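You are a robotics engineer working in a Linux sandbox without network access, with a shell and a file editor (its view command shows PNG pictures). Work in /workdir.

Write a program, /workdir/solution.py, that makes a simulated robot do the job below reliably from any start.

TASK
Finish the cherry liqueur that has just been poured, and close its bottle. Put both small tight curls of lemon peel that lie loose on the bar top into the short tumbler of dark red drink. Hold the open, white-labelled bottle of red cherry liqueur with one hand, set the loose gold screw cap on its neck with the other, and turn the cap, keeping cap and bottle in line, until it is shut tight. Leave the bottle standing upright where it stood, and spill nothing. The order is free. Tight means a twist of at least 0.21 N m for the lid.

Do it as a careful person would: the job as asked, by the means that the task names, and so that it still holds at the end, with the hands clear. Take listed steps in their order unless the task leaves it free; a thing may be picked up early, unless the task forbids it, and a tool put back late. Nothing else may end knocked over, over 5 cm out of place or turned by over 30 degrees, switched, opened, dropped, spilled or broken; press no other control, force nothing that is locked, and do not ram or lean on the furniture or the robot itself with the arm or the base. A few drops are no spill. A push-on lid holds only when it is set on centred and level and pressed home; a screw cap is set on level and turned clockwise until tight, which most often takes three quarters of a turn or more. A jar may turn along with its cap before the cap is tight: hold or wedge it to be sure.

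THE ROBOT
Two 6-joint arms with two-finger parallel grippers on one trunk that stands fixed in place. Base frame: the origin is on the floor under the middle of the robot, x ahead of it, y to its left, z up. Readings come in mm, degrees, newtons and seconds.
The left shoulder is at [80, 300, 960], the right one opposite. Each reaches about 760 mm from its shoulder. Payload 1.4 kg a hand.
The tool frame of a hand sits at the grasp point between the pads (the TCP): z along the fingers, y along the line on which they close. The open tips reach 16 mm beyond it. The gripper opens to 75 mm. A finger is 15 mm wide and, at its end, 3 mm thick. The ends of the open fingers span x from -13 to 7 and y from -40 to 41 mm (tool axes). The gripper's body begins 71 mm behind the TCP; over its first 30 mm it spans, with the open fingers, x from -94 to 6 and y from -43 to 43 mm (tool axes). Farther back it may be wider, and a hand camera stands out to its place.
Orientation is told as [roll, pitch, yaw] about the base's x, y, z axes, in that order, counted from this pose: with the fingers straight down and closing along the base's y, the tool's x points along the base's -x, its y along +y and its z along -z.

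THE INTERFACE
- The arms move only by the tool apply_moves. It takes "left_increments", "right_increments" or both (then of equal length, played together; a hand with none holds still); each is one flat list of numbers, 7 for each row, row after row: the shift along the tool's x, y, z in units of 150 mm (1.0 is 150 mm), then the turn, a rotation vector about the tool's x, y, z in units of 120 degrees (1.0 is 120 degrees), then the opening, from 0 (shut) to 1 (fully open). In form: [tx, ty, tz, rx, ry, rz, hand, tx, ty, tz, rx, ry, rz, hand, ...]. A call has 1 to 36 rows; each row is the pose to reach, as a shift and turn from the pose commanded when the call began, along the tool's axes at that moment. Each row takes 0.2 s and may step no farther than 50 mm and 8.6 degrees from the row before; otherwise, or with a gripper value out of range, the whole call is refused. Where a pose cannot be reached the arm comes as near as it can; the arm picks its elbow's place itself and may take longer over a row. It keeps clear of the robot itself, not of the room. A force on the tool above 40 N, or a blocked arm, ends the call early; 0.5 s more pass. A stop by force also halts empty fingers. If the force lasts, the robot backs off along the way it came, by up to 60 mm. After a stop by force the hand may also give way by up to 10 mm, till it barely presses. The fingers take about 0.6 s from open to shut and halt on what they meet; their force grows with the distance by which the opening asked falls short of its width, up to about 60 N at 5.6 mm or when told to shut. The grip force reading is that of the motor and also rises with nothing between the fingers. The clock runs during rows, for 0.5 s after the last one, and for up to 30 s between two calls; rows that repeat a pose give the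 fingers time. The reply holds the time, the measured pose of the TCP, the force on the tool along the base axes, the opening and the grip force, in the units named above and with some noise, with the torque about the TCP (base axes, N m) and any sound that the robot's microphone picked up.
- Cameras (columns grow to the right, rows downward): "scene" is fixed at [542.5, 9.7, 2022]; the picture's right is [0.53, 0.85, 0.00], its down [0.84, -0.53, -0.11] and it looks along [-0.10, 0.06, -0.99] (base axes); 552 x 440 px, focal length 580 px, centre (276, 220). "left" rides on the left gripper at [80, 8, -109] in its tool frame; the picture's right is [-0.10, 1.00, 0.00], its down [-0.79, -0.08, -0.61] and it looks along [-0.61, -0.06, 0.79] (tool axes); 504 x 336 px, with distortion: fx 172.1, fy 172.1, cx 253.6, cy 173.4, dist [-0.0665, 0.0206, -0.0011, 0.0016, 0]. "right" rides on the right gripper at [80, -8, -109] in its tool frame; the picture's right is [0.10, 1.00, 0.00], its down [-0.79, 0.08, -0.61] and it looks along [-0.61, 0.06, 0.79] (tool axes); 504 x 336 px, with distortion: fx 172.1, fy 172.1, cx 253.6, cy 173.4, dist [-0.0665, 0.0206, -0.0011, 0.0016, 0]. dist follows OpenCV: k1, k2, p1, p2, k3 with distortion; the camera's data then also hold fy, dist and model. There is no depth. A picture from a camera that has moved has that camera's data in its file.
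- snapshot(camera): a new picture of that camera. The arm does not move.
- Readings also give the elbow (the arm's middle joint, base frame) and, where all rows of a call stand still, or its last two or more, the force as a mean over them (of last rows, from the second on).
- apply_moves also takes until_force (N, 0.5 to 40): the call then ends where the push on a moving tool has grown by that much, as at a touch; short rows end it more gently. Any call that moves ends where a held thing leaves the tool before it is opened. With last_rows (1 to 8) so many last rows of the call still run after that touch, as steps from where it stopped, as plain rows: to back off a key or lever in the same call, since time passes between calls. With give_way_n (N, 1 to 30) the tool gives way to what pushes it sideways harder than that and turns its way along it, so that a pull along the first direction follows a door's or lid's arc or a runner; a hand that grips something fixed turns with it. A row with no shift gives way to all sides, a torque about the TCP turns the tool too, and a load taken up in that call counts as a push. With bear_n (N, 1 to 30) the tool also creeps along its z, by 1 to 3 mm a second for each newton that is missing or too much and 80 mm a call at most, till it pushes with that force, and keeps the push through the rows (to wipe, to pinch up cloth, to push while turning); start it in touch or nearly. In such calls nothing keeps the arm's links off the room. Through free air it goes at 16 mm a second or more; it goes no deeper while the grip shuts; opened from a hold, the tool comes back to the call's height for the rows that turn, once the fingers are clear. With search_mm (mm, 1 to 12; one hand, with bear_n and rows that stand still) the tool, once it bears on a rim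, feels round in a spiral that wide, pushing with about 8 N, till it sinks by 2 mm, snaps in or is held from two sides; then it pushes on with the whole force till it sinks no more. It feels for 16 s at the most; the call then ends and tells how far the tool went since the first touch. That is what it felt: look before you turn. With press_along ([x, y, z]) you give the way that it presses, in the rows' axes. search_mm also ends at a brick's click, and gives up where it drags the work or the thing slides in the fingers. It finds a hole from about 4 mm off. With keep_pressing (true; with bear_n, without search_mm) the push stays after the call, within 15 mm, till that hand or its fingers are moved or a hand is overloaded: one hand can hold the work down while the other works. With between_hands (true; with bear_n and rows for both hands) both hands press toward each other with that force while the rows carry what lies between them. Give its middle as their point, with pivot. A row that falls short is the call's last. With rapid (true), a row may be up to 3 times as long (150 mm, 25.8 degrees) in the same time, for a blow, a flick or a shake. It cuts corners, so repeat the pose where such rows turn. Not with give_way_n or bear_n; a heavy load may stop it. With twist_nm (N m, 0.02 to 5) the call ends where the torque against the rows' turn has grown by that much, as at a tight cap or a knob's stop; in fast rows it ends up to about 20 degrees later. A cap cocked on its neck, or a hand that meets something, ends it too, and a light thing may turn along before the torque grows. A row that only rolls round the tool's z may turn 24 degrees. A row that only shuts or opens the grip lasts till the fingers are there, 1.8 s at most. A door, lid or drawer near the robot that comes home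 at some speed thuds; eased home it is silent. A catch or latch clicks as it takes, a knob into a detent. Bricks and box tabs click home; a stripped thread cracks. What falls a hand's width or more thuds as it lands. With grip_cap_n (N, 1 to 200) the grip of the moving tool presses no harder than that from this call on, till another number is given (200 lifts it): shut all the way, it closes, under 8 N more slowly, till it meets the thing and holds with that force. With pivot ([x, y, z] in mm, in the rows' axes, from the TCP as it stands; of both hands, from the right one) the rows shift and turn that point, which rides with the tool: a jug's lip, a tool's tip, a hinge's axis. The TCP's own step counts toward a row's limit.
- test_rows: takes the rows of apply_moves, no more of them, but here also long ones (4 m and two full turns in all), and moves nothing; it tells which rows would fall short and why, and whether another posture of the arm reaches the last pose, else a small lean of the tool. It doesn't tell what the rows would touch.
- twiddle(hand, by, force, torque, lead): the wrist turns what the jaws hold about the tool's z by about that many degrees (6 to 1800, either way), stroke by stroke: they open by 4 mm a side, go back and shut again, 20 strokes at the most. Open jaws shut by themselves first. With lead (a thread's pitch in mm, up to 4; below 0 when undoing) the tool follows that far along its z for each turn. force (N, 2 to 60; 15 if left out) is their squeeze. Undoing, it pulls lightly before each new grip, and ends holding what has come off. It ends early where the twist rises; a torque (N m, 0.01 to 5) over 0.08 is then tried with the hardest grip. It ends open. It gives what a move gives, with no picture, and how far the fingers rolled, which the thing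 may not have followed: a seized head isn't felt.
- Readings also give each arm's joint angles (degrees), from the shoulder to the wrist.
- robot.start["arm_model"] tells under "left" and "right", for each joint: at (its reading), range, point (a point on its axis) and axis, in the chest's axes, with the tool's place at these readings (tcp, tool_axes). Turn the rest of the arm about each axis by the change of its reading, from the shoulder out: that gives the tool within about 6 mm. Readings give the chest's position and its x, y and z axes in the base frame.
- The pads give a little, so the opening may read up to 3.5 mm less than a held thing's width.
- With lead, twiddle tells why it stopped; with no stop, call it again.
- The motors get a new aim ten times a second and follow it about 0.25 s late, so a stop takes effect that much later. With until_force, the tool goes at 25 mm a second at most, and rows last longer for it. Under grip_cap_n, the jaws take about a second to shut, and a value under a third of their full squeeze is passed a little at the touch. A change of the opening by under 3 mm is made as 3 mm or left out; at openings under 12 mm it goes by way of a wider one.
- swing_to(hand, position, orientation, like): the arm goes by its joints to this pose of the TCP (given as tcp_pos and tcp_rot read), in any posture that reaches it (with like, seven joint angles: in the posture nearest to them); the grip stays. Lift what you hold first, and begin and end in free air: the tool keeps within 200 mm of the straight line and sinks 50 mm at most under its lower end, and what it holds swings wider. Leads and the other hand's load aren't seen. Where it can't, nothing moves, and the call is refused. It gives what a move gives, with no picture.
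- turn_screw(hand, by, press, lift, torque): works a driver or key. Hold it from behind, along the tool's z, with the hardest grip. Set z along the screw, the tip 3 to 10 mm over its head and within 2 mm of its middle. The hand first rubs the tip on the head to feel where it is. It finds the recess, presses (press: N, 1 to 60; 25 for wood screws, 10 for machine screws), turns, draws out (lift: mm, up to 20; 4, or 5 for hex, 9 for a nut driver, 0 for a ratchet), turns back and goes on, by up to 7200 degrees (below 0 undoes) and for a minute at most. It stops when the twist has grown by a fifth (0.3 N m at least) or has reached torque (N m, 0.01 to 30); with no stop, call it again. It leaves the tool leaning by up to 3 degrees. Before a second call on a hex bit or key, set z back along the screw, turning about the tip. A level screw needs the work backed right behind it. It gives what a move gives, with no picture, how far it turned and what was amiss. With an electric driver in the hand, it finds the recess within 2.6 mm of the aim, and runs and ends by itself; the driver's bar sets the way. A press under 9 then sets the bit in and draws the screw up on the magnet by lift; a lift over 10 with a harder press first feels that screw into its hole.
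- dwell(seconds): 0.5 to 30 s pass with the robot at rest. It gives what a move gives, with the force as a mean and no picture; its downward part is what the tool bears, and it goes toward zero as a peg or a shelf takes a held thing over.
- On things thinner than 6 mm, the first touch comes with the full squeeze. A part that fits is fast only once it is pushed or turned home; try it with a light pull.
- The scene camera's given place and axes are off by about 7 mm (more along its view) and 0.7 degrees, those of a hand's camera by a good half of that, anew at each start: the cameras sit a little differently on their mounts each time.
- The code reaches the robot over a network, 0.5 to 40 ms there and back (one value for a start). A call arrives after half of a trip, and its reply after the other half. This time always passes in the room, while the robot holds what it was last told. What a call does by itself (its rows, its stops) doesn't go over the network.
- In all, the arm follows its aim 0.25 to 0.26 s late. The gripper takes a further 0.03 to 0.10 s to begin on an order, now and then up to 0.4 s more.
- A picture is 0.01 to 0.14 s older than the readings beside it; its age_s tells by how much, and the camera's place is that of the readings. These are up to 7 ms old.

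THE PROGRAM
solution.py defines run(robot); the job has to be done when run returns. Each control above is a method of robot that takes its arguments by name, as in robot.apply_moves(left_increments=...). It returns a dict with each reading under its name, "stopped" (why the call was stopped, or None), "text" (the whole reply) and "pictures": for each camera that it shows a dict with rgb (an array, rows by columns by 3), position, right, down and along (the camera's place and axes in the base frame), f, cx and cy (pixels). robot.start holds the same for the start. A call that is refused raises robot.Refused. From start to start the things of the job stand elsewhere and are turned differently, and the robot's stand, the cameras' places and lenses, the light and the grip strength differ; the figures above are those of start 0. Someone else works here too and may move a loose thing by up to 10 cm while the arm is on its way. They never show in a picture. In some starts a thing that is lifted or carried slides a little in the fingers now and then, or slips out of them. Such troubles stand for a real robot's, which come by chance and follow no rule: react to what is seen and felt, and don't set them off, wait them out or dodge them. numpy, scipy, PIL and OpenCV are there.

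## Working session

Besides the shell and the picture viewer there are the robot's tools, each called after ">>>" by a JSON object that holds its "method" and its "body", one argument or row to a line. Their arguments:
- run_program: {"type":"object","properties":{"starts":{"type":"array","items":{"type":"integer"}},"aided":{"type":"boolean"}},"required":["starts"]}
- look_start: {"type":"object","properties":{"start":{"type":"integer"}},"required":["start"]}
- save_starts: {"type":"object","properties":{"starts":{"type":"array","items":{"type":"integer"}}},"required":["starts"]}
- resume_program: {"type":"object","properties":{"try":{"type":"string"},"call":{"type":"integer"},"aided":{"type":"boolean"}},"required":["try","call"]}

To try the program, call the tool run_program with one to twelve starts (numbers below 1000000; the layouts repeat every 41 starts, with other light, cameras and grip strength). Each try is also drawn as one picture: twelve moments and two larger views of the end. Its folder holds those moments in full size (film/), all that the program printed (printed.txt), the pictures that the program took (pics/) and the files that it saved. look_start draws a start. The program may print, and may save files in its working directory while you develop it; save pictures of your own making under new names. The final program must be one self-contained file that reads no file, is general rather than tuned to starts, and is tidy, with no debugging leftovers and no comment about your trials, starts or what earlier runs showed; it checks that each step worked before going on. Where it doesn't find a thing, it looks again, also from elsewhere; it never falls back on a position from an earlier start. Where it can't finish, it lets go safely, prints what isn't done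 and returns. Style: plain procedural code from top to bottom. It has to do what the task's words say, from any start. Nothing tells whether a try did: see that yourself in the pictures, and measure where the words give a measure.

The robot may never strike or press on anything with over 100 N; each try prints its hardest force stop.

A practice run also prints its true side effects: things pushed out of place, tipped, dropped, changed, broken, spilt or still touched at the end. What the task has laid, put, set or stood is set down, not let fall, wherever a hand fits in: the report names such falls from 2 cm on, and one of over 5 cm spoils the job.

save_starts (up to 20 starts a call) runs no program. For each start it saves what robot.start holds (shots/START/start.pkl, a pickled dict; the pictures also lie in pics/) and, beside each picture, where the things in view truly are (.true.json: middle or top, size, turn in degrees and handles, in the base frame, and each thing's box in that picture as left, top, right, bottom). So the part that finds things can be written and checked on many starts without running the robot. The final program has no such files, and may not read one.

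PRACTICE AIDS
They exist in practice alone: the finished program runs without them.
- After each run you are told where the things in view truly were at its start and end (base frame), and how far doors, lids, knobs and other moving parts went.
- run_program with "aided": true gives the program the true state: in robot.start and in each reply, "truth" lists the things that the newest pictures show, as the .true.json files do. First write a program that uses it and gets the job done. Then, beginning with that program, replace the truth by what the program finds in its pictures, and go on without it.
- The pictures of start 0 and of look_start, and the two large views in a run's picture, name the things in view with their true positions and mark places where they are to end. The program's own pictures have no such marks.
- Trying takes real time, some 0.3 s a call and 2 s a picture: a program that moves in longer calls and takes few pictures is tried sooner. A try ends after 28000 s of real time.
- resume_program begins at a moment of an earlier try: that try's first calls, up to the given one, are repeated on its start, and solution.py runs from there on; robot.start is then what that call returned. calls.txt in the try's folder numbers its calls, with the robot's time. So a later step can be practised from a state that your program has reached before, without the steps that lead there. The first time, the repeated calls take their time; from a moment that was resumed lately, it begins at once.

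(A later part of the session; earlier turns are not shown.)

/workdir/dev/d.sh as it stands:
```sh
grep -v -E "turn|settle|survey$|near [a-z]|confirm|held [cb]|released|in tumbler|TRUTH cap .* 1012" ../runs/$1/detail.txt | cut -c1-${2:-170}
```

>>> {"method": "run_program", "body": {
  "starts": [416,380,382,391,398,399,407,413,383,388,381,393]
}}

```text
start 416: the program ran to its end; ended at 621 s after 310 calls; force stops 0; side effects: none; picture: runs/068_start416/film.png
truly, at the start (base frame, mm): lemon twist middle [660.0, -199.0, 928.0], turned 117.0 degrees; tumbler middle [527.0, -108.0, 966.0], turned -19.0 degrees; lemon twist middle [603.0, 60.0, 928.0], turned -57.0 degrees; liqueur bottle middle [533.0, 129.0, 1046.0], turned 54.0 degrees; lid middle [600.0, 300.0, 931.0], turned 90.0 degrees; middle bar drawer middle [653.0, -150.0, 771.0], slid to 0.0 (shut 0.0, open 320.0); left bar drawer middle [653.0, 540.0, 771.0], slid to 0.0 (shut 0.0, open 320.0); lemon juice bottle middle [820.0, -356.0, 1014.0], turned 100.0 degrees; lemon juice bottle stopper middle [821.0, -320.0, 1029.0], turned to -157.3 degrees (shut 0.0, open 180.0)
truly, at the end (base frame, mm): lemon twist middle [520.0, -87.0, 940.0], turned -168.0 degrees; tumbler middle [527.0, -108.0, 966.0], turned -19.0 degrees; liqueur bottle middle [533.0, 129.0, 1046.0], turned 55.0 degrees; lid middle [533.0, 129.0, 1165.0], turned 160.0 degrees
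truly, parts that move: middle bar drawer slides from 0 (shut) to 320 (open) mm: 0 at the start, 0 to 0 on the way, 0 at the end; left bar drawer slides from 0 (shut) to 320 (open) mm: 0 at the start, 0 to 0 on the way, 0 at the end; lemon juice bottle stopper turns from 0 (shut) to 180 (open) degrees: -157.3 at the start, -157.3 to -157.3 on the way, -157.3 at the end; lemon juice bottle lever turns from 0 (shut) to 135 (open) degrees: 24.3 at the start, 24.3 to 24.3 on the way, 24.3 at the end; lemon juice bottle bail turns from 0 (shut) to 170 (open) degrees: 168.1 at the start, 168.1 to 168.1 on the way, 168.1 at the end; honey syrup bottle lever turns from 0 (shut) to 135 (open) degrees: 25 at the start, 25 to 25 on the way, 25 at the end; honey syrup bottle bail turns from 0 (shut) to 170 (open) degrees: 160.2 at the start, 160.2 to 160.2 on the way, 160.2 at the end; honey syrup bottle stopper turns from 0 (shut) to 180 (open) degrees: -63.8 at the start, -63.8 to -63.8 on the way, -63.8 at the end
Trouble: the fingers missed the curl 1
Done.

start 380: the program ran to its end; ended at 713 s after 361 calls; force stops 0; side effects: none; picture: runs/068_start380/film.png
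truly, at the start (base frame, mm): lemon twist middle [642.0, -239.0, 928.0], turned 3.0 degrees; tumbler middle [747.0, -104.0, 966.0], turned 75.0 degrees; lemon twist middle [583.0, 139.0, 928.0], turned -112.0 degrees; liqueur bottle middle [742.0, 233.0, 1046.0], turned 33.0 degrees; lid middle [600.0, 300.0, 931.0], turned 90.0 degrees; middle bar drawer middle [653.0, -150.0, 771.0], slid to 0.0 (shut 0.0, open 320.0); left bar drawer middle [653.0, 540.0, 771.0], slid to 0.0 (shut 0.0, open 320.0); lemon juice bottle middle [820.0, -356.0, 1014.0], turned 100.0 degrees; lemon juice bottle stopper middle [821.0, -320.0, 1029.0], turned to -157.3 degrees (shut 0.0, open 180.0)
truly, at the end (base frame, mm): tumbler middle [747.0, -104.0, 966.0], turned 75.0 degrees; liqueur bottle middle [741.0, 230.0, 1046.0], turned 27.0 degrees; lid middle [741.0, 230.0, 1165.0], turned 158.0 degrees
truly, parts that move: middle bar drawer slides from 0 (shut) to 320 (open) mm: 0 at the start, 0 to 0 on the way, 0 at the end; left bar drawer slides from 0 (shut) to 320 (open) mm: 0 at the start, 0 to 0 on the way, 0 at the end; lemon juice bottle stopper turns from 0 (shut) to 180 (open) degrees: -157.3 at the start, -157.3 to -157.3 on the way, -157.3 at the end; lemon juice bottle lever turns from 0 (shut) to 135 (open) degrees: 24.3 at the start, 24.3 to 24.3 on the way, 24.3 at the end; lemon juice bottle bail turns from 0 (shut) to 170 (open) degrees: 168.1 at the start, 168.1 to 168.1 on the way, 168.1 at the end; honey syrup bottle lever turns from 0 (shut) to 135 (open) degrees: 25 at the start, 25 to 25 on the way, 25 at the end; honey syrup bottle stopper turns from 0 (shut) to 180 (open) degrees: -63.8 at the start, -63.8 to -63.8 on the way, -63.8 at the end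; honey syrup bottle bail turns from 0 (shut) to 170 (open) degrees: 160.2 at the start, 160.2 to 160.2 on the way, 160.2 at the end
Done.

start 382: the program ran to its end; ended at 648 s after 323 calls; force stops 0; side effects: none; picture: runs/068_start382/film.png
truly, at the start (base frame, mm): lemon twist middle [709.0, -269.0, 928.0], turned 73.0 degrees; tumbler middle [686.0, -59.0, 966.0], turned -120.0 degrees; lemon twist middle [611.0, -156.0, 928.0], turned 64.0 degrees; liqueur bottle middle [579.0, 105.0, 1046.0], turned 66.0 degrees; lid middle [650.0, 250.0, 931.0], turned 90.0 degrees; middle bar drawer middle [703.0, -200.0, 771.0], slid to 0.0 (shut 0.0, open 320.0); left bar drawer middle [703.0, 490.0, 771.0], slid to 0.0 (shut 0.0, open 320.0)
truly, at the end (base frame, mm): tumbler middle [686.0, -59.0, 966.0], turned -120.0 degrees; liqueur bottle middle [577.0, 105.0, 1046.0], turned 62.0 degrees; lid middle [577.0, 105.0, 1165.0], turned 162.0 degrees
truly, parts that move: middle bar drawer slides from 0 (shut) to 320 (open) mm: 0 at the start, 0 to 0 on the way, 0 at the end; left bar drawer slides from 0 (shut) to 320 (open) mm: 0 at the start, 0 to 0 on the way, 0 at the end; lemon juice bottle stopper turns from 0 (shut) to 180 (open) degrees: -157.3 at the start, -157.3 to -157.3 on the way, -157.3 at the end; lemon juice bottle lever turns from 0 (shut) to 135 (open) degrees: 24.3 at the start, 24.3 to 24.3 on the way, 24.3 at the end; lemon juice bottle bail turns from 0 (shut) to 170 (open) degrees: 168.1 at the start, 168.1 to 168.1 on the way, 168.1 at the end; honey syrup bottle stopper turns from 0 (shut) to 180 (open) degrees: -63.8 at the start, -63.8 to -63.8 on the way, -63.8 at the end; honey syrup bottle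 lever turns from 0 (shut) to 135 (open) degrees: 25 at the start, 25 to 25 on the way, 25 at the end; honey syrup bottle bail turns from 0 (shut) to 170 (open) degrees: 160.2 at the start, 160.2 to 160.2 on the way, 160.2 at the end
Trouble: the right hand was stopped: stopped in row 15 (right hand): the held thing left the tool; the commanded pose is now the measured one
Done.

start 391: the program ran to its end; ended at 741 s after 374 calls; force stops 0; side effects: none; picture: runs/068_start391/film.png
truly, at the start (base frame, mm): lemon twist middle [598.0, -195.0, 928.0], turned 126.0 degrees; tumbler middle [593.0, -107.0, 966.0], turned 89.0 degrees; lemon twist middle [575.0, -55.0, 928.0], turned -1.0 degrees; liqueur bottle middle [706.0, 22.0, 1046.0], turned -125.0 degrees; lid middle [600.0, 250.0, 931.0], turned 90.0 degrees; middle bar drawer middle [653.0, -200.0, 771.0], slid to 0.0 (shut 0.0, open 320.0); left bar drawer middle [653.0, 490.0, 771.0], slid to 0.0 (shut 0.0, open 320.0); lemon juice bottle middle [820.0, -406.0, 1014.0], turned 100.0 degrees
truly, at the end (base frame, mm): tumbler middle [593.0, -107.0, 966.0], turned 89.0 degrees; liqueur bottle middle [702.0, 20.0, 1046.0], turned -127.0 degrees; left bar drawer middle [653.0, 490.0, 771.0], slid to 0.0 (shut 0.0, open 320.0)
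truly, parts that move: middle bar drawer slides from 0 (shut) to 320 (open) mm: 0 at the start, 0 to 0 on the way, 0 at the end; left bar drawer slides from 0 (shut) to 320 (open) mm: 0 at the start, 0 to 0 on the way, 0 at the end; lemon juice bottle lever turns from 0 (shut) to 135 (open) degrees: 24.3 at the start, 24.3 to 24.3 on the way, 24.3 at the end; lemon juice bottle bail turns from 0 (shut) to 170 (open) degrees: 168.1 at the start, 168.1 to 168.1 on the way, 168.1 at the end; lemon juice bottle stopper turns from 0 (shut) to 180 (open) degrees: -157.3 at the start, -157.3 to -157.3 on the way, -157.3 at the end; honey syrup bottle stopper turns from 0 (shut) to 180 (open) degrees: -63.8 at the start, -63.8 to -63.8 on the way, -63.8 at the end; honey syrup bottle lever turns from 0 (shut) to 135 (open) degrees: 25 at the start, 25 to 25 on the way, 25 at the end; honey syrup bottle bail turns from 0 (shut) to 170 (open) degrees: 160.2 at the start, 160.2 to 160.2 on the way, 160.2 at the end
Done.

start 398: the program ran to its end; ended at 536 s after 269 calls; force stops 0; side effects: none; picture: runs/068_start398/film.png
truly, at the start (base frame, mm): lemon twist middle [637.0, -277.0, 928.0], turned 110.0 degrees; tumbler middle [532.0, -172.0, 966.0], turned -80.0 degrees; lemon twist middle [585.0, 3.0, 928.0], turned 77.0 degrees; liqueur bottle middle [486.0, -1.0, 1046.0], turned 150.0 degrees; lid middle [550.0, 300.0, 931.0], turned 90.0 degrees; middle bar drawer middle [603.0, -150.0, 771.0], slid to 0.0 (shut 0.0, open 320.0); left bar drawer middle [603.0, 540.0, 771.0], slid to 0.0 (shut 0.0, open 320.0)
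truly, at the end (base frame, mm): tumbler middle [532.0, -172.0, 966.0], turned -80.0 degrees; lemon twist middle [536.0, -194.0, 942.0], turned -123.0 degrees; liqueur bottle middle [485.0, 0.0, 1046.0], turned 149.0 degrees; lid middle [485.0, 0.0, 1165.0], turned 143.0 degrees
truly, parts that move: middle bar drawer slides from 0 (shut) to 320 (open) mm: 0 at the start, 0 to 0 on the way, 0 at the end; left bar drawer slides from 0 (shut) to 320 (open) mm: 0 at the start, 0 to 0 on the way, 0 at the end; lemon juice bottle lever turns from 0 (shut) to 135 (open) degrees: 24.3 at the start, 24.3 to 24.3 on the way, 24.3 at the end; lemon juice bottle stopper turns from 0 (shut) to 180 (open) degrees: -157.3 at the start, -157.3 to -157.3 on the way, -157.3 at the end; lemon juice bottle bail turns from 0 (shut) to 170 (open) degrees: 168.1 at the start, 168.1 to 168.1 on the way, 168.1 at the end; honey syrup bottle lever turns from 0 (shut) to 135 (open) degrees: 25 at the start, 25 to 25 on the way, 25 at the end; honey syrup bottle stopper turns from 0 (shut) to 180 (open) degrees: -63.8 at the start, -63.8 to -63.8 on the way, -63.8 at the end; honey syrup bottle bail turns from 0 (shut) to 170 (open) degrees: 160.2 at the start, 160.2 to 160.2 on the way, 160.2 at the end
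Done.

start 399: the program ran to its end; ended at 476 s after 242 calls; force stops 0; side effects: none; picture: runs/068_start399/film.png
truly, at the start (base frame, mm): lemon twist middle [612.0, -98.0, 928.0], turned -145.0 degrees; tumbler middle [500.0, -72.0, 966.0], turned -142.0 degrees; lemon twist middle [492.0, 154.0, 928.0], turned -162.0 degrees; liqueur bottle middle [428.0, 136.0, 1046.0], turned 95.0 degrees; lid middle [500.0, 250.0, 931.0], turned 90.0 degrees; middle bar drawer middle [553.0, -200.0, 771.0], slid to 0.0 (shut 0.0, open 320.0); left bar drawer middle [553.0, 490.0, 771.0], slid to 0.0 (shut 0.0, open 320.0); lemon juice bottle middle [720.0, -406.0, 1014.0], turned 100.0 degrees
truly, at the end (base frame, mm): tumbler middle [500.0, -72.0, 966.0], turned -141.0 degrees; lemon twist middle [516.0, -60.0, 940.0], turned -8.0 degrees; liqueur bottle middle [428.0, 137.0, 1046.0], turned 89.0 degrees; lid middle [428.0, 137.0, 1165.0], turned 159.0 degrees; left bar drawer middle [553.0, 490.0, 771.0], slid to 0.0 (shut 0.0, open 320.0)
truly, parts that move: middle bar drawer slides from 0 (shut) to 320 (open) mm: 0 at the start, 0 to 0 on the way, 0 at the end; left bar drawer slides from 0 (shut) to 320 (open) mm: 0 at the start, 0 to 0 on the way, 0 at the end; lemon juice bottle stopper turns from 0 (shut) to 180 (open) degrees: -157.3 at the start, -157.3 to -157.3 on the way, -157.3 at the end; lemon juice bottle lever turns from 0 (shut) to 135 (open) degrees: 24.3 at the start, 24.3 to 24.3 on the way, 24.3 at the end; lemon juice bottle bail turns from 0 (shut) to 170 (open) degrees: 168.1 at the start, 168.1 to 168.1 on the way, 168.1 at the end; honey syrup bottle stopper turns from 0 (shut) to 180 (open) degrees: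 -63.8 at the start, -63.8 to -63.8 on the way, -63.8 at the end; honey syrup bottle lever turns from 0 (shut) to 135 (open) degrees: 25 at the start, 25 to 25 on the way, 25 at the end; empty swing-top bottle lever turns from 0 (shut) to 135 (open) degrees: -0 at the start, -0 to -0 on the way, -0 at the end
Done.

start 407: the program ran to its end; ended at 548 s after 271 calls; force stops 0; side effects: none; picture: runs/068_start407/film.png
truly, at the start (base frame, mm): lemon twist middle [688.0, -224.0, 928.0], turned 133.0 degrees; tumbler middle [662.0, -12.0, 966.0], turned -109.0 degrees; lemon twist middle [516.0, 18.0, 928.0], turned 0.0 degrees; liqueur bottle middle [585.0, 137.0, 1046.0], turned -178.0 degrees; lid middle [600.0, 250.0, 931.0], turned 90.0 degrees; middle bar drawer middle [653.0, -200.0, 771.0], slid to 0.0 (shut 0.0, open 320.0); left bar drawer middle [653.0, 490.0, 771.0], slid to 0.0 (shut 0.0, open 320.0)
truly, at the end (base frame, mm): lemon twist middle [647.0, 2.0, 940.0], turned -108.0 degrees; tumbler middle [662.0, -12.0, 966.0], turned -109.0 degrees; liqueur bottle middle [584.0, 139.0, 1046.0], turned -178.0 degrees; lid middle [584.0, 139.0, 1165.0], turned 167.0 degrees; left bar drawer middle [653.0, 490.0, 771.0], slid to 0.0 (shut 0.0, open 320.0)
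truly, parts that move: middle bar drawer slides from 0 (shut) to 320 (open) mm: 0 at the start, 0 to 0 on the way, 0 at the end; left bar drawer slides from 0 (shut) to 320 (open) mm: 0 at the start, 0 to 0 on the way, 0 at the end; lemon juice bottle lever turns from 0 (shut) to 135 (open) degrees: 24.3 at the start, 24.3 to 24.3 on the way, 24.3 at the end; lemon juice bottle stopper turns from 0 (shut) to 180 (open) degrees: -157.3 at the start, -157.3 to -157.3 on the way, -157.3 at the end; lemon juice bottle bail turns from 0 (shut) to 170 (open) degrees: 168.1 at the start, 168.1 to 168.1 on the way, 168.1 at the end; honey syrup bottle stopper turns from 0 (shut) to 180 (open) degrees: -63.8 at the start, -63.8 to -63.8 on the way, -63.8 at the end; honey syrup bottle bail turns from 0 (shut) to 170 (open) degrees: 160.2 at the start, 160.2 to 160.2 on the way, 160.2 at the end; empty swing-top bottle lever turns from 0 (shut) to 135 (open) degrees: -0 at the start, -0 to -0 on the way, -0 at the end
Done.

start 413: the program ran to its end; ended at 690 s after 357 calls; force stops 0; side effects: none; picture: runs/068_start413/film.png
truly, at the start (base frame, mm): lemon twist middle [613.0, -75.0, 928.0], turned -78.0 degrees; tumbler middle [757.0, -111.0, 966.0], turned -93.0 degrees; lemon twist middle [624.0, 25.0, 928.0], turned 52.0 degrees; liqueur bottle middle [747.0, 94.0, 1046.0], turned 125.0 degrees; lid middle [650.0, 200.0, 931.0], turned 90.0 degrees; middle bar drawer middle [703.0, -250.0, 771.0], slid to 0.0 (shut 0.0, open 320.0); left bar drawer middle [703.0, 440.0, 771.0], slid to 0.0 (shut 0.0, open 320.0)
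truly, at the end (base frame, mm): lemon twist middle [738.0, -104.0, 940.0], turned 125.0 degrees; tumbler middle [757.0, -111.0, 966.0], turned -93.0 degrees; lemon twist middle [772.0, -116.0, 940.0], turned 20.0 degrees; liqueur bottle middle [743.0, 92.0, 1046.0], turned 122.0 degrees; left bar drawer middle [703.0, 440.0, 771.0], slid to 0.0 (shut 0.0, open 320.0); middle bar drawer middle [703.0, -250.0, 771.0], slid to 0.0 (shut 0.0, open 320.0)
truly, parts that move: middle bar drawer slides from 0 (shut) to 320 (open) mm: 0 at the start, 0 to 0 on the way, 0 at the end; left bar drawer slides from 0 (shut) to 320 (open) mm: 0 at the start, 0 to 0 on the way, 0 at the end; lemon juice bottle stopper turns from 0 (shut) to 180 (open) degrees: -157.3 at the start, -157.3 to -157.3 on the way, -157.3 at the end; honey syrup bottle lever turns from 0 (shut) to 135 (open) degrees: 25 at the start, 25 to 25 on the way, 25 at the end; lemon juice bottle bail turns from 0 (shut) to 170 (open) degrees: 168.1 at the start, 168.1 to 168.1 on the way, 168.1 at the end; lemon juice bottle lever turns from 0 (shut) to 135 (open) degrees: 24.3 at the start, 24.3 to 24.3 on the way, 24.3 at the end; honey syrup bottle bail turns from 0 (shut) to 170 (open) degrees: 160.2 at the start, 160.2 to 160.2 on the way, 160.2 at the end; empty swing-top bottle lever turns from 0 (shut) to 135 (open) degrees: -0 at the start, -0 to -0 on the way, -0 at the end
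Done.

start 383: the program ran to its end; ended at 527 s after 269 calls; force stops 0; side effects: none; picture: runs/068_start383/film.png
truly, at the start (base frame, mm): lemon twist middle [620.0, -158.0, 928.0], turned -77.0 degrees; tumbler middle [607.0, -17.0, 966.0], turned -180.0 degrees; lemon twist middle [585.0, 102.0, 928.0], turned -142.0 degrees; liqueur bottle middle [602.0, 200.0, 1046.0], turned -99.0 degrees; lid middle [600.0, 300.0, 931.0], turned 90.0 degrees; middle bar drawer middle [653.0, -150.0, 771.0], slid to 0.0 (shut 0.0, open 320.0); left bar drawer middle [653.0, 540.0, 771.0], slid to 0.0 (shut 0.0, open 320.0); lemon juice bottle middle [820.0, -356.0, 1014.0], turned 100.0 degrees; lemon juice bottle stopper middle [821.0, -320.0, 1029.0], turned to -157.3 degrees (shut 0.0, open 180.0)
truly, at the end (base frame, mm): tumbler middle [607.0, -17.0, 966.0], turned -179.0 degrees; liqueur bottle middle [601.0, 201.0, 1046.0], turned -103.0 degrees; lid middle [601.0, 201.0, 1165.0], turned 156.0 degrees
truly, parts that move: middle bar drawer slides from 0 (shut) to 320 (open) mm: 0 at the start, 0 to 0 on the way, 0 at the end; left bar drawer slides from 0 (shut) to 320 (open) mm: 0 at the start, 0 to 0 on the way, 0 at the end; lemon juice bottle stopper turns from 0 (shut) to 180 (open) degrees: -157.3 at the start, -157.3 to -157.3 on the way, -157.3 at the end; lemon juice bottle bail turns from 0 (shut) to 170 (open) degrees: 168.1 at the start, 168.1 to 168.1 on the way, 168.1 at the end; lemon juice bottle lever turns from 0 (shut) to 135 (open) degrees: 24.3 at the start, 24.3 to 24.3 on the way, 24.3 at the end; honey syrup bottle lever turns from 0 (shut) to 135 (open) degrees: 25 at the start, 25 to 25 on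 the way, 25 at the end; honey syrup bottle bail turns from 0 (shut) to 170 (open) degrees: 160.2 at the start, 160.2 to 160.2 on the way, 160.2 at the end; empty swing-top bottle lever turns from 0 (shut) to 135 (open) degrees: -0 at the start, -0 to -0 on the way, -0 at the end
Done.

start 388: the program ran to its end; ended at 831 s after 412 calls; force stops 0; side effects: none; picture: runs/068_start388/film.png
truly, at the start (base frame, mm): lemon twist middle [789.0, -206.0, 928.0], turned 117.0 degrees; tumbler middle [722.0, -109.0, 966.0], turned -163.0 degrees; lemon twist middle [623.0, -186.0, 928.0], turned 25.0 degrees; liqueur bottle middle [615.0, 36.0, 1046.0], turned 105.0 degrees; lid middle [650.0, 200.0, 931.0], turned 90.0 degrees; middle bar drawer middle [703.0, -250.0, 771.0], slid to 0.0 (shut 0.0, open 320.0); left bar drawer middle [703.0, 440.0, 771.0], slid to 0.0 (shut 0.0, open 320.0)
truly, at the end (base frame, mm): tumbler middle [722.0, -109.0, 966.0], turned -163.0 degrees; liqueur bottle middle [614.0, 38.0, 1046.0], turned 100.0 degrees; lid middle [614.0, 38.0, 1165.0], turned 160.0 degrees; left bar drawer middle [703.0, 440.0, 771.0], slid to 0.0 (shut 0.0, open 320.0); middle bar drawer middle [703.0, -250.0, 771.0], slid to 0.0 (shut 0.0, open 320.0)
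truly, parts that move: middle bar drawer slides from 0 (shut) to 320 (open) mm: 0 at the start, 0 to 0 on the way, 0 at the end; left bar drawer slides from 0 (shut) to 320 (open) mm: 0 at the start, 0 to 0 on the way, 0 at the end; lemon juice bottle stopper turns from 0 (shut) to 180 (open) degrees: -157.3 at the start, -157.3 to -157.3 on the way, -157.3 at the end; lemon juice bottle bail turns from 0 (shut) to 170 (open) degrees: 168.1 at the start, 168.1 to 168.1 on the way, 168.1 at the end; lemon juice bottle lever turns from 0 (shut) to 135 (open) degrees: 24.3 at the start, 24.3 to 24.3 on the way, 24.3 at the end; honey syrup bottle stopper turns from 0 (shut) to 180 (open) degrees: -63.8 at the start, -63.8 to -63.8 on the way, -63.8 at the end; honey syrup bottle lever turns from 0 (shut) to 135 (open) degrees: 25 at the start, 25 to 25 on the way, 25 at the end; honey syrup bottle bail turns from 0 (shut) to 170 (open) degrees: 160.2 at the start, 160.2 to 160.2 on the way, 160.2 at the end
Trouble: the fingers missed the curl 1
Done.

start 381: the program ran to its end; ended at 528 s after 265 calls; force stops 0; side effects: none; picture: runs/068_start381/film.png
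truly, at the start (base frame, mm): lemon twist middle [496.0, -204.0, 928.0], turned 67.0 degrees; tumbler middle [676.0, -103.0, 966.0], turned 159.0 degrees; lemon twist middle [606.0, 0.0, 928.0], turned 98.0 degrees; liqueur bottle middle [536.0, 177.0, 1046.0], turned -95.0 degrees; lid middle [550.0, 300.0, 931.0], turned 90.0 degrees; middle bar drawer middle [603.0, -150.0, 771.0], slid to 0.0 (shut 0.0, open 320.0); left bar drawer middle [603.0, 540.0, 771.0], slid to 0.0 (shut 0.0, open 320.0)
truly, at the end (base frame, mm): tumbler middle [676.0, -103.0, 966.0], turned 159.0 degrees; liqueur bottle middle [534.0, 178.0, 1046.0], turned -98.0 degrees; lid middle [534.0, 178.0, 1165.0], turned 162.0 degrees
truly, parts that move: middle bar drawer slides from 0 (shut) to 320 (open) mm: 0 at the start, 0 to 0 on the way, 0 at the end; left bar drawer slides from 0 (shut) to 320 (open) mm: 0 at the start, 0 to 0 on the way, 0 at the end; lemon juice bottle bail turns from 0 (shut) to 170 (open) degrees: 168.1 at the start, 168.1 to 168.1 on the way, 168.1 at the end; lemon juice bottle stopper turns from 0 (shut) to 180 (open) degrees: -157.3 at the start, -157.3 to -157.3 on the way, -157.3 at the end; lemon juice bottle lever turns from 0 (shut) to 135 (open) degrees: 24.3 at the start, 24.3 to 24.3 on the way, 24.3 at the end; honey syrup bottle lever turns from 0 (shut) to 135 (open) degrees: 25 at the start, 25 to 25 on the way, 25 at the end; honey syrup bottle bail turns from 0 (shut) to 170 (open) degrees: 160.2 at the start, 160.2 to 160.2 on the way, 160.2 at the end; honey syrup bottle stopper turns from 0 (shut) to 180 (open) degrees: -63.8 at the start, -63.8 to -63.8 on the way, -63.8 at the end
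Done.

start 393: the program ran to its end; ended at 736 s after 367 calls; force stops 0; side effects: none; picture: runs/068_start393/film.png
truly, at the start (base frame, mm): lemon twist middle [604.0, -109.0, 928.0], turned 122.0 degrees; tumbler middle [716.0, 23.0, 966.0], turned -180.0 degrees; lemon twist middle [607.0, 96.0, 928.0], turned 7.0 degrees; liqueur bottle middle [676.0, 232.0, 1046.0], turned 158.0 degrees; lid middle [600.0, 300.0, 931.0], turned 90.0 degrees; middle bar drawer middle [653.0, -150.0, 771.0], slid to 0.0 (shut 0.0, open 320.0); left bar drawer middle [653.0, 540.0, 771.0], slid to 0.0 (shut 0.0, open 320.0); lemon juice bottle middle [820.0, -356.0, 1014.0], turned 100.0 degrees
truly, at the end (base frame, mm): tumbler middle [716.0, 23.0, 966.0], turned -180.0 degrees; liqueur bottle middle [676.0, 228.0, 1046.0], turned 154.0 degrees; lid middle [676.0, 228.0, 1165.0], turned 161.0 degrees
truly, parts that move: middle bar drawer slides from 0 (shut) to 320 (open) mm: 0 at the start, 0 to 0 on the way, 0 at the end; left bar drawer slides from 0 (shut) to 320 (open) mm: 0 at the start, 0 to 0 on the way, 0 at the end; lemon juice bottle stopper turns from 0 (shut) to 180 (open) degrees: -157.3 at the start, -157.3 to -157.3 on the way, -157.3 at the end; lemon juice bottle bail turns from 0 (shut) to 170 (open) degrees: 168.1 at the start, 168.1 to 168.1 on the way, 168.1 at the end; lemon juice bottle lever turns from 0 (shut) to 135 (open) degrees: 24.3 at the start, 24.3 to 24.3 on the way, 24.3 at the end; honey syrup bottle lever turns from 0 (shut) to 135 (open) degrees: 25 at the start, 25 to 25 on the way, 25 at the end; honey syrup bottle bail turns from 0 (shut) to 170 (open) degrees: 160.2 at the start, 160.2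 to 160.2 on the way, 160.2 at the end; honey syrup bottle stopper turns from 0 (shut) to 180 (open) degrees: -63.8 at the start, -63.8 to -63.8 on the way, -63.8 at the end
Done.
```

```bash
cd /workdir/dev; ls; cat mk.sh; wc -l p*.py; sh d.sh 068_start416 | head -80
```

```text
all.pkl
bar.pkl
c20.py
c21.py
c22.py
c24.py
c25.py
c26.py
cal.pkl
calv.pkl
cam.py
capviews.pkl
curls.pkl
d.sh
data.py
dbg.py
e1.py
e10.py
e11.py
e12.py
e13.py
e14.py
e15.py
e16.py
e17.py
e18.py
e19.py
e2.py
e20.py
e21.py
e22.py
e23.py
e24.py
e25.py
e26.py
e27.py
e3.py
e4.py
e5.py
e6.py
e7.py
e8.py
e9.py
ed.py
ends.pkl
fake.py
fing.pkl
fshift.pkl
kin.py
lib.py
lint.py
logs.py
m.sh
mk.sh
mock.py
mont.py
mot.py
o1.txt
o2.txt
old
p1_base.py
p2_camera.py
p3_travel.py
p4_calib.py
p5_find.py
p6_plan.py
p7_look.py
p8_act.py
p9_cap.py
resid.pkl
t1.py
t10.py
t11.py
t12.py
t13.py
t14.py
t15.py
t16.py
t17.py
t18.py
t19.py
t2.py
t20.py
t21.py
t22.py
t23.py
t24.py
t25.py
t26.py
t27.py
t28.py
t29.py
t3.py
t30.py
t31.py
t32.py
t33.py
t34.py
t35.py
t36.py
t37.py
t38.py
t39.py
t4.py
t40.py
t41.py
t42.py
t43.py
t44.py
t45.py
t46.py
t47.py
t48.py
t49.py
t5.py
t50.py
t51.py
t52.py
t53.py
t54.py
t55.py
t56.py
t57.py
t58.py
t59.py
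t6.py
t60.py
t61.py
t62.py
t63.py
t64.py
t65.py
t66.py
t67.py
t68.py
t7.py
t8.py
t9.py
v050
v063
ver.pkl
x.py
#!/bin/sh
cd /workdir/dev; cat p[0-9]_*.py > lib.py; cat lib.py "$@" > ../solution.py
  393 p1_base.py
   72 p2_camera.py
  117 p3_travel.py
  122 p4_calib.py
  257 p5_find.py
  255 p6_plan.py
  113 p7_look.py
  278 p8_act.py
  177 p9_cap.py
 1784 total
[36 57]   found {'bottle': [536.0, 130.0, 920.0], 'tumbler': [526.0, -110.0, 920.0], 'cap': [604.0, 302.0, 920.0], 'curl 1': [608.0, 62.0, 920.0], 'curl 2': [660.0, -200.
[40 67]   locate curl 2 right err [ 657.9 -199.1  920. ] old [ 660.2 -200.2  920. ]
[44 77]   grasp curl 2 right w 22.9 F 5.0 tcp [ 653.4 -199.6  934. ]
[48 87]   drag True [ 588.  -255.8  920. ] 180.0
[52 95]   locate curl 2 right err [ 589.9 -254.6  920. ] old [ 588.  -255.8  920. ]
[57 110]   grasp curl 2 right w 15.1 F 6.8 tcp [ 587.2 -255.9  935. ]
[62 115]   evidence tumbler ['1.24', '0.00', '0.00']
[73 144]   locate curl 1 left err [609.2  63.6 920. ] old [607.6  61.5 920. ]
[79 162]   grasp curl 1 left w 0.0 F 6.4 tcp [604.4  62.2 935. ]
[79 162] Trouble: the fingers missed the curl 1
[112 220]   found {'bottle': [537.0, 129.0, 920.0], 'tumbler': [526.0, -111.0, 920.0], 'cap': [604.0, 302.0, 920.0], 'curl 1': [565.0, 63.0, 920.0]} capped False
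[116 231]   locate curl 1 right err [568.2  67.2 920. ] old [565.4  63.3 920. ]
[122 248]   grasp curl 1 right w 32.5 F 19.9 tcp [563.8  65.1 933.9]
[122 248]   drag False None 95.0
[127 254]   evidence tumbler ['1.23', '0.00', '0.00']
[164 320]   found {'bottle': [535.0, 128.0, 920.0], 'tumbler': [527.0, -109.0, 920.0], 'cap': [605.0, 302.0, 920.0]} capped False
[168 329]   locate cap left err [600.6 298.8 920. ] old [605.  302.4 920. ]
[174 346]   grasp cap left w 30.7 F 28.4 tcp [596.8 298.7 935.3]
[188 376]   evidence bottle ['0.00', '0.00', '0.89']
[192 385]   grasp bottle right w 27.0 F 58.8 tcp [ 533.8  124.3 1108.6]
[195 389]   locate cap left err [538.8 306.6 920. ] old [537.1 308.1 920. ]
[199 400]   grasp cap left w 30.7 F 29.7 tcp [536.2 306.2 930.5]
[204 415] hover
[218 459]   seek True 13 height 249.4922695138348
[218 459]   seated 13 calls, shift [1.2 1.7 0. ] height 249.4922695138348
[218 459] seated
[224 471]   grasp cap left w 30.2 F 59.0 tcp [ 534.6  130.6 1167.7]
[234 487]   grasp cap left w 29.9 F 59.4 tcp [ 534.5  129.9 1167.1]
[245 507]   grasp cap left w 30.2 F 59.1 tcp [ 534.7  130.7 1169.4]
[256 526]   grasp cap left w 30.2 F 58.9 tcp [ 534.2  130.7 1168.6]
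[266 542]   grasp cap left w 29.9 F 58.8 tcp [ 534.5  129.7 1168. ]
[274 556]   grasp cap left w 29.9 F 58.9 tcp [ 534.3  129.7 1168.6]
[310 621]   found {'bottle': [535.0, 128.0, 920.0], 'tumbler': [526.0, -111.0, 920.0]} capped True
[310 621] Done.
```

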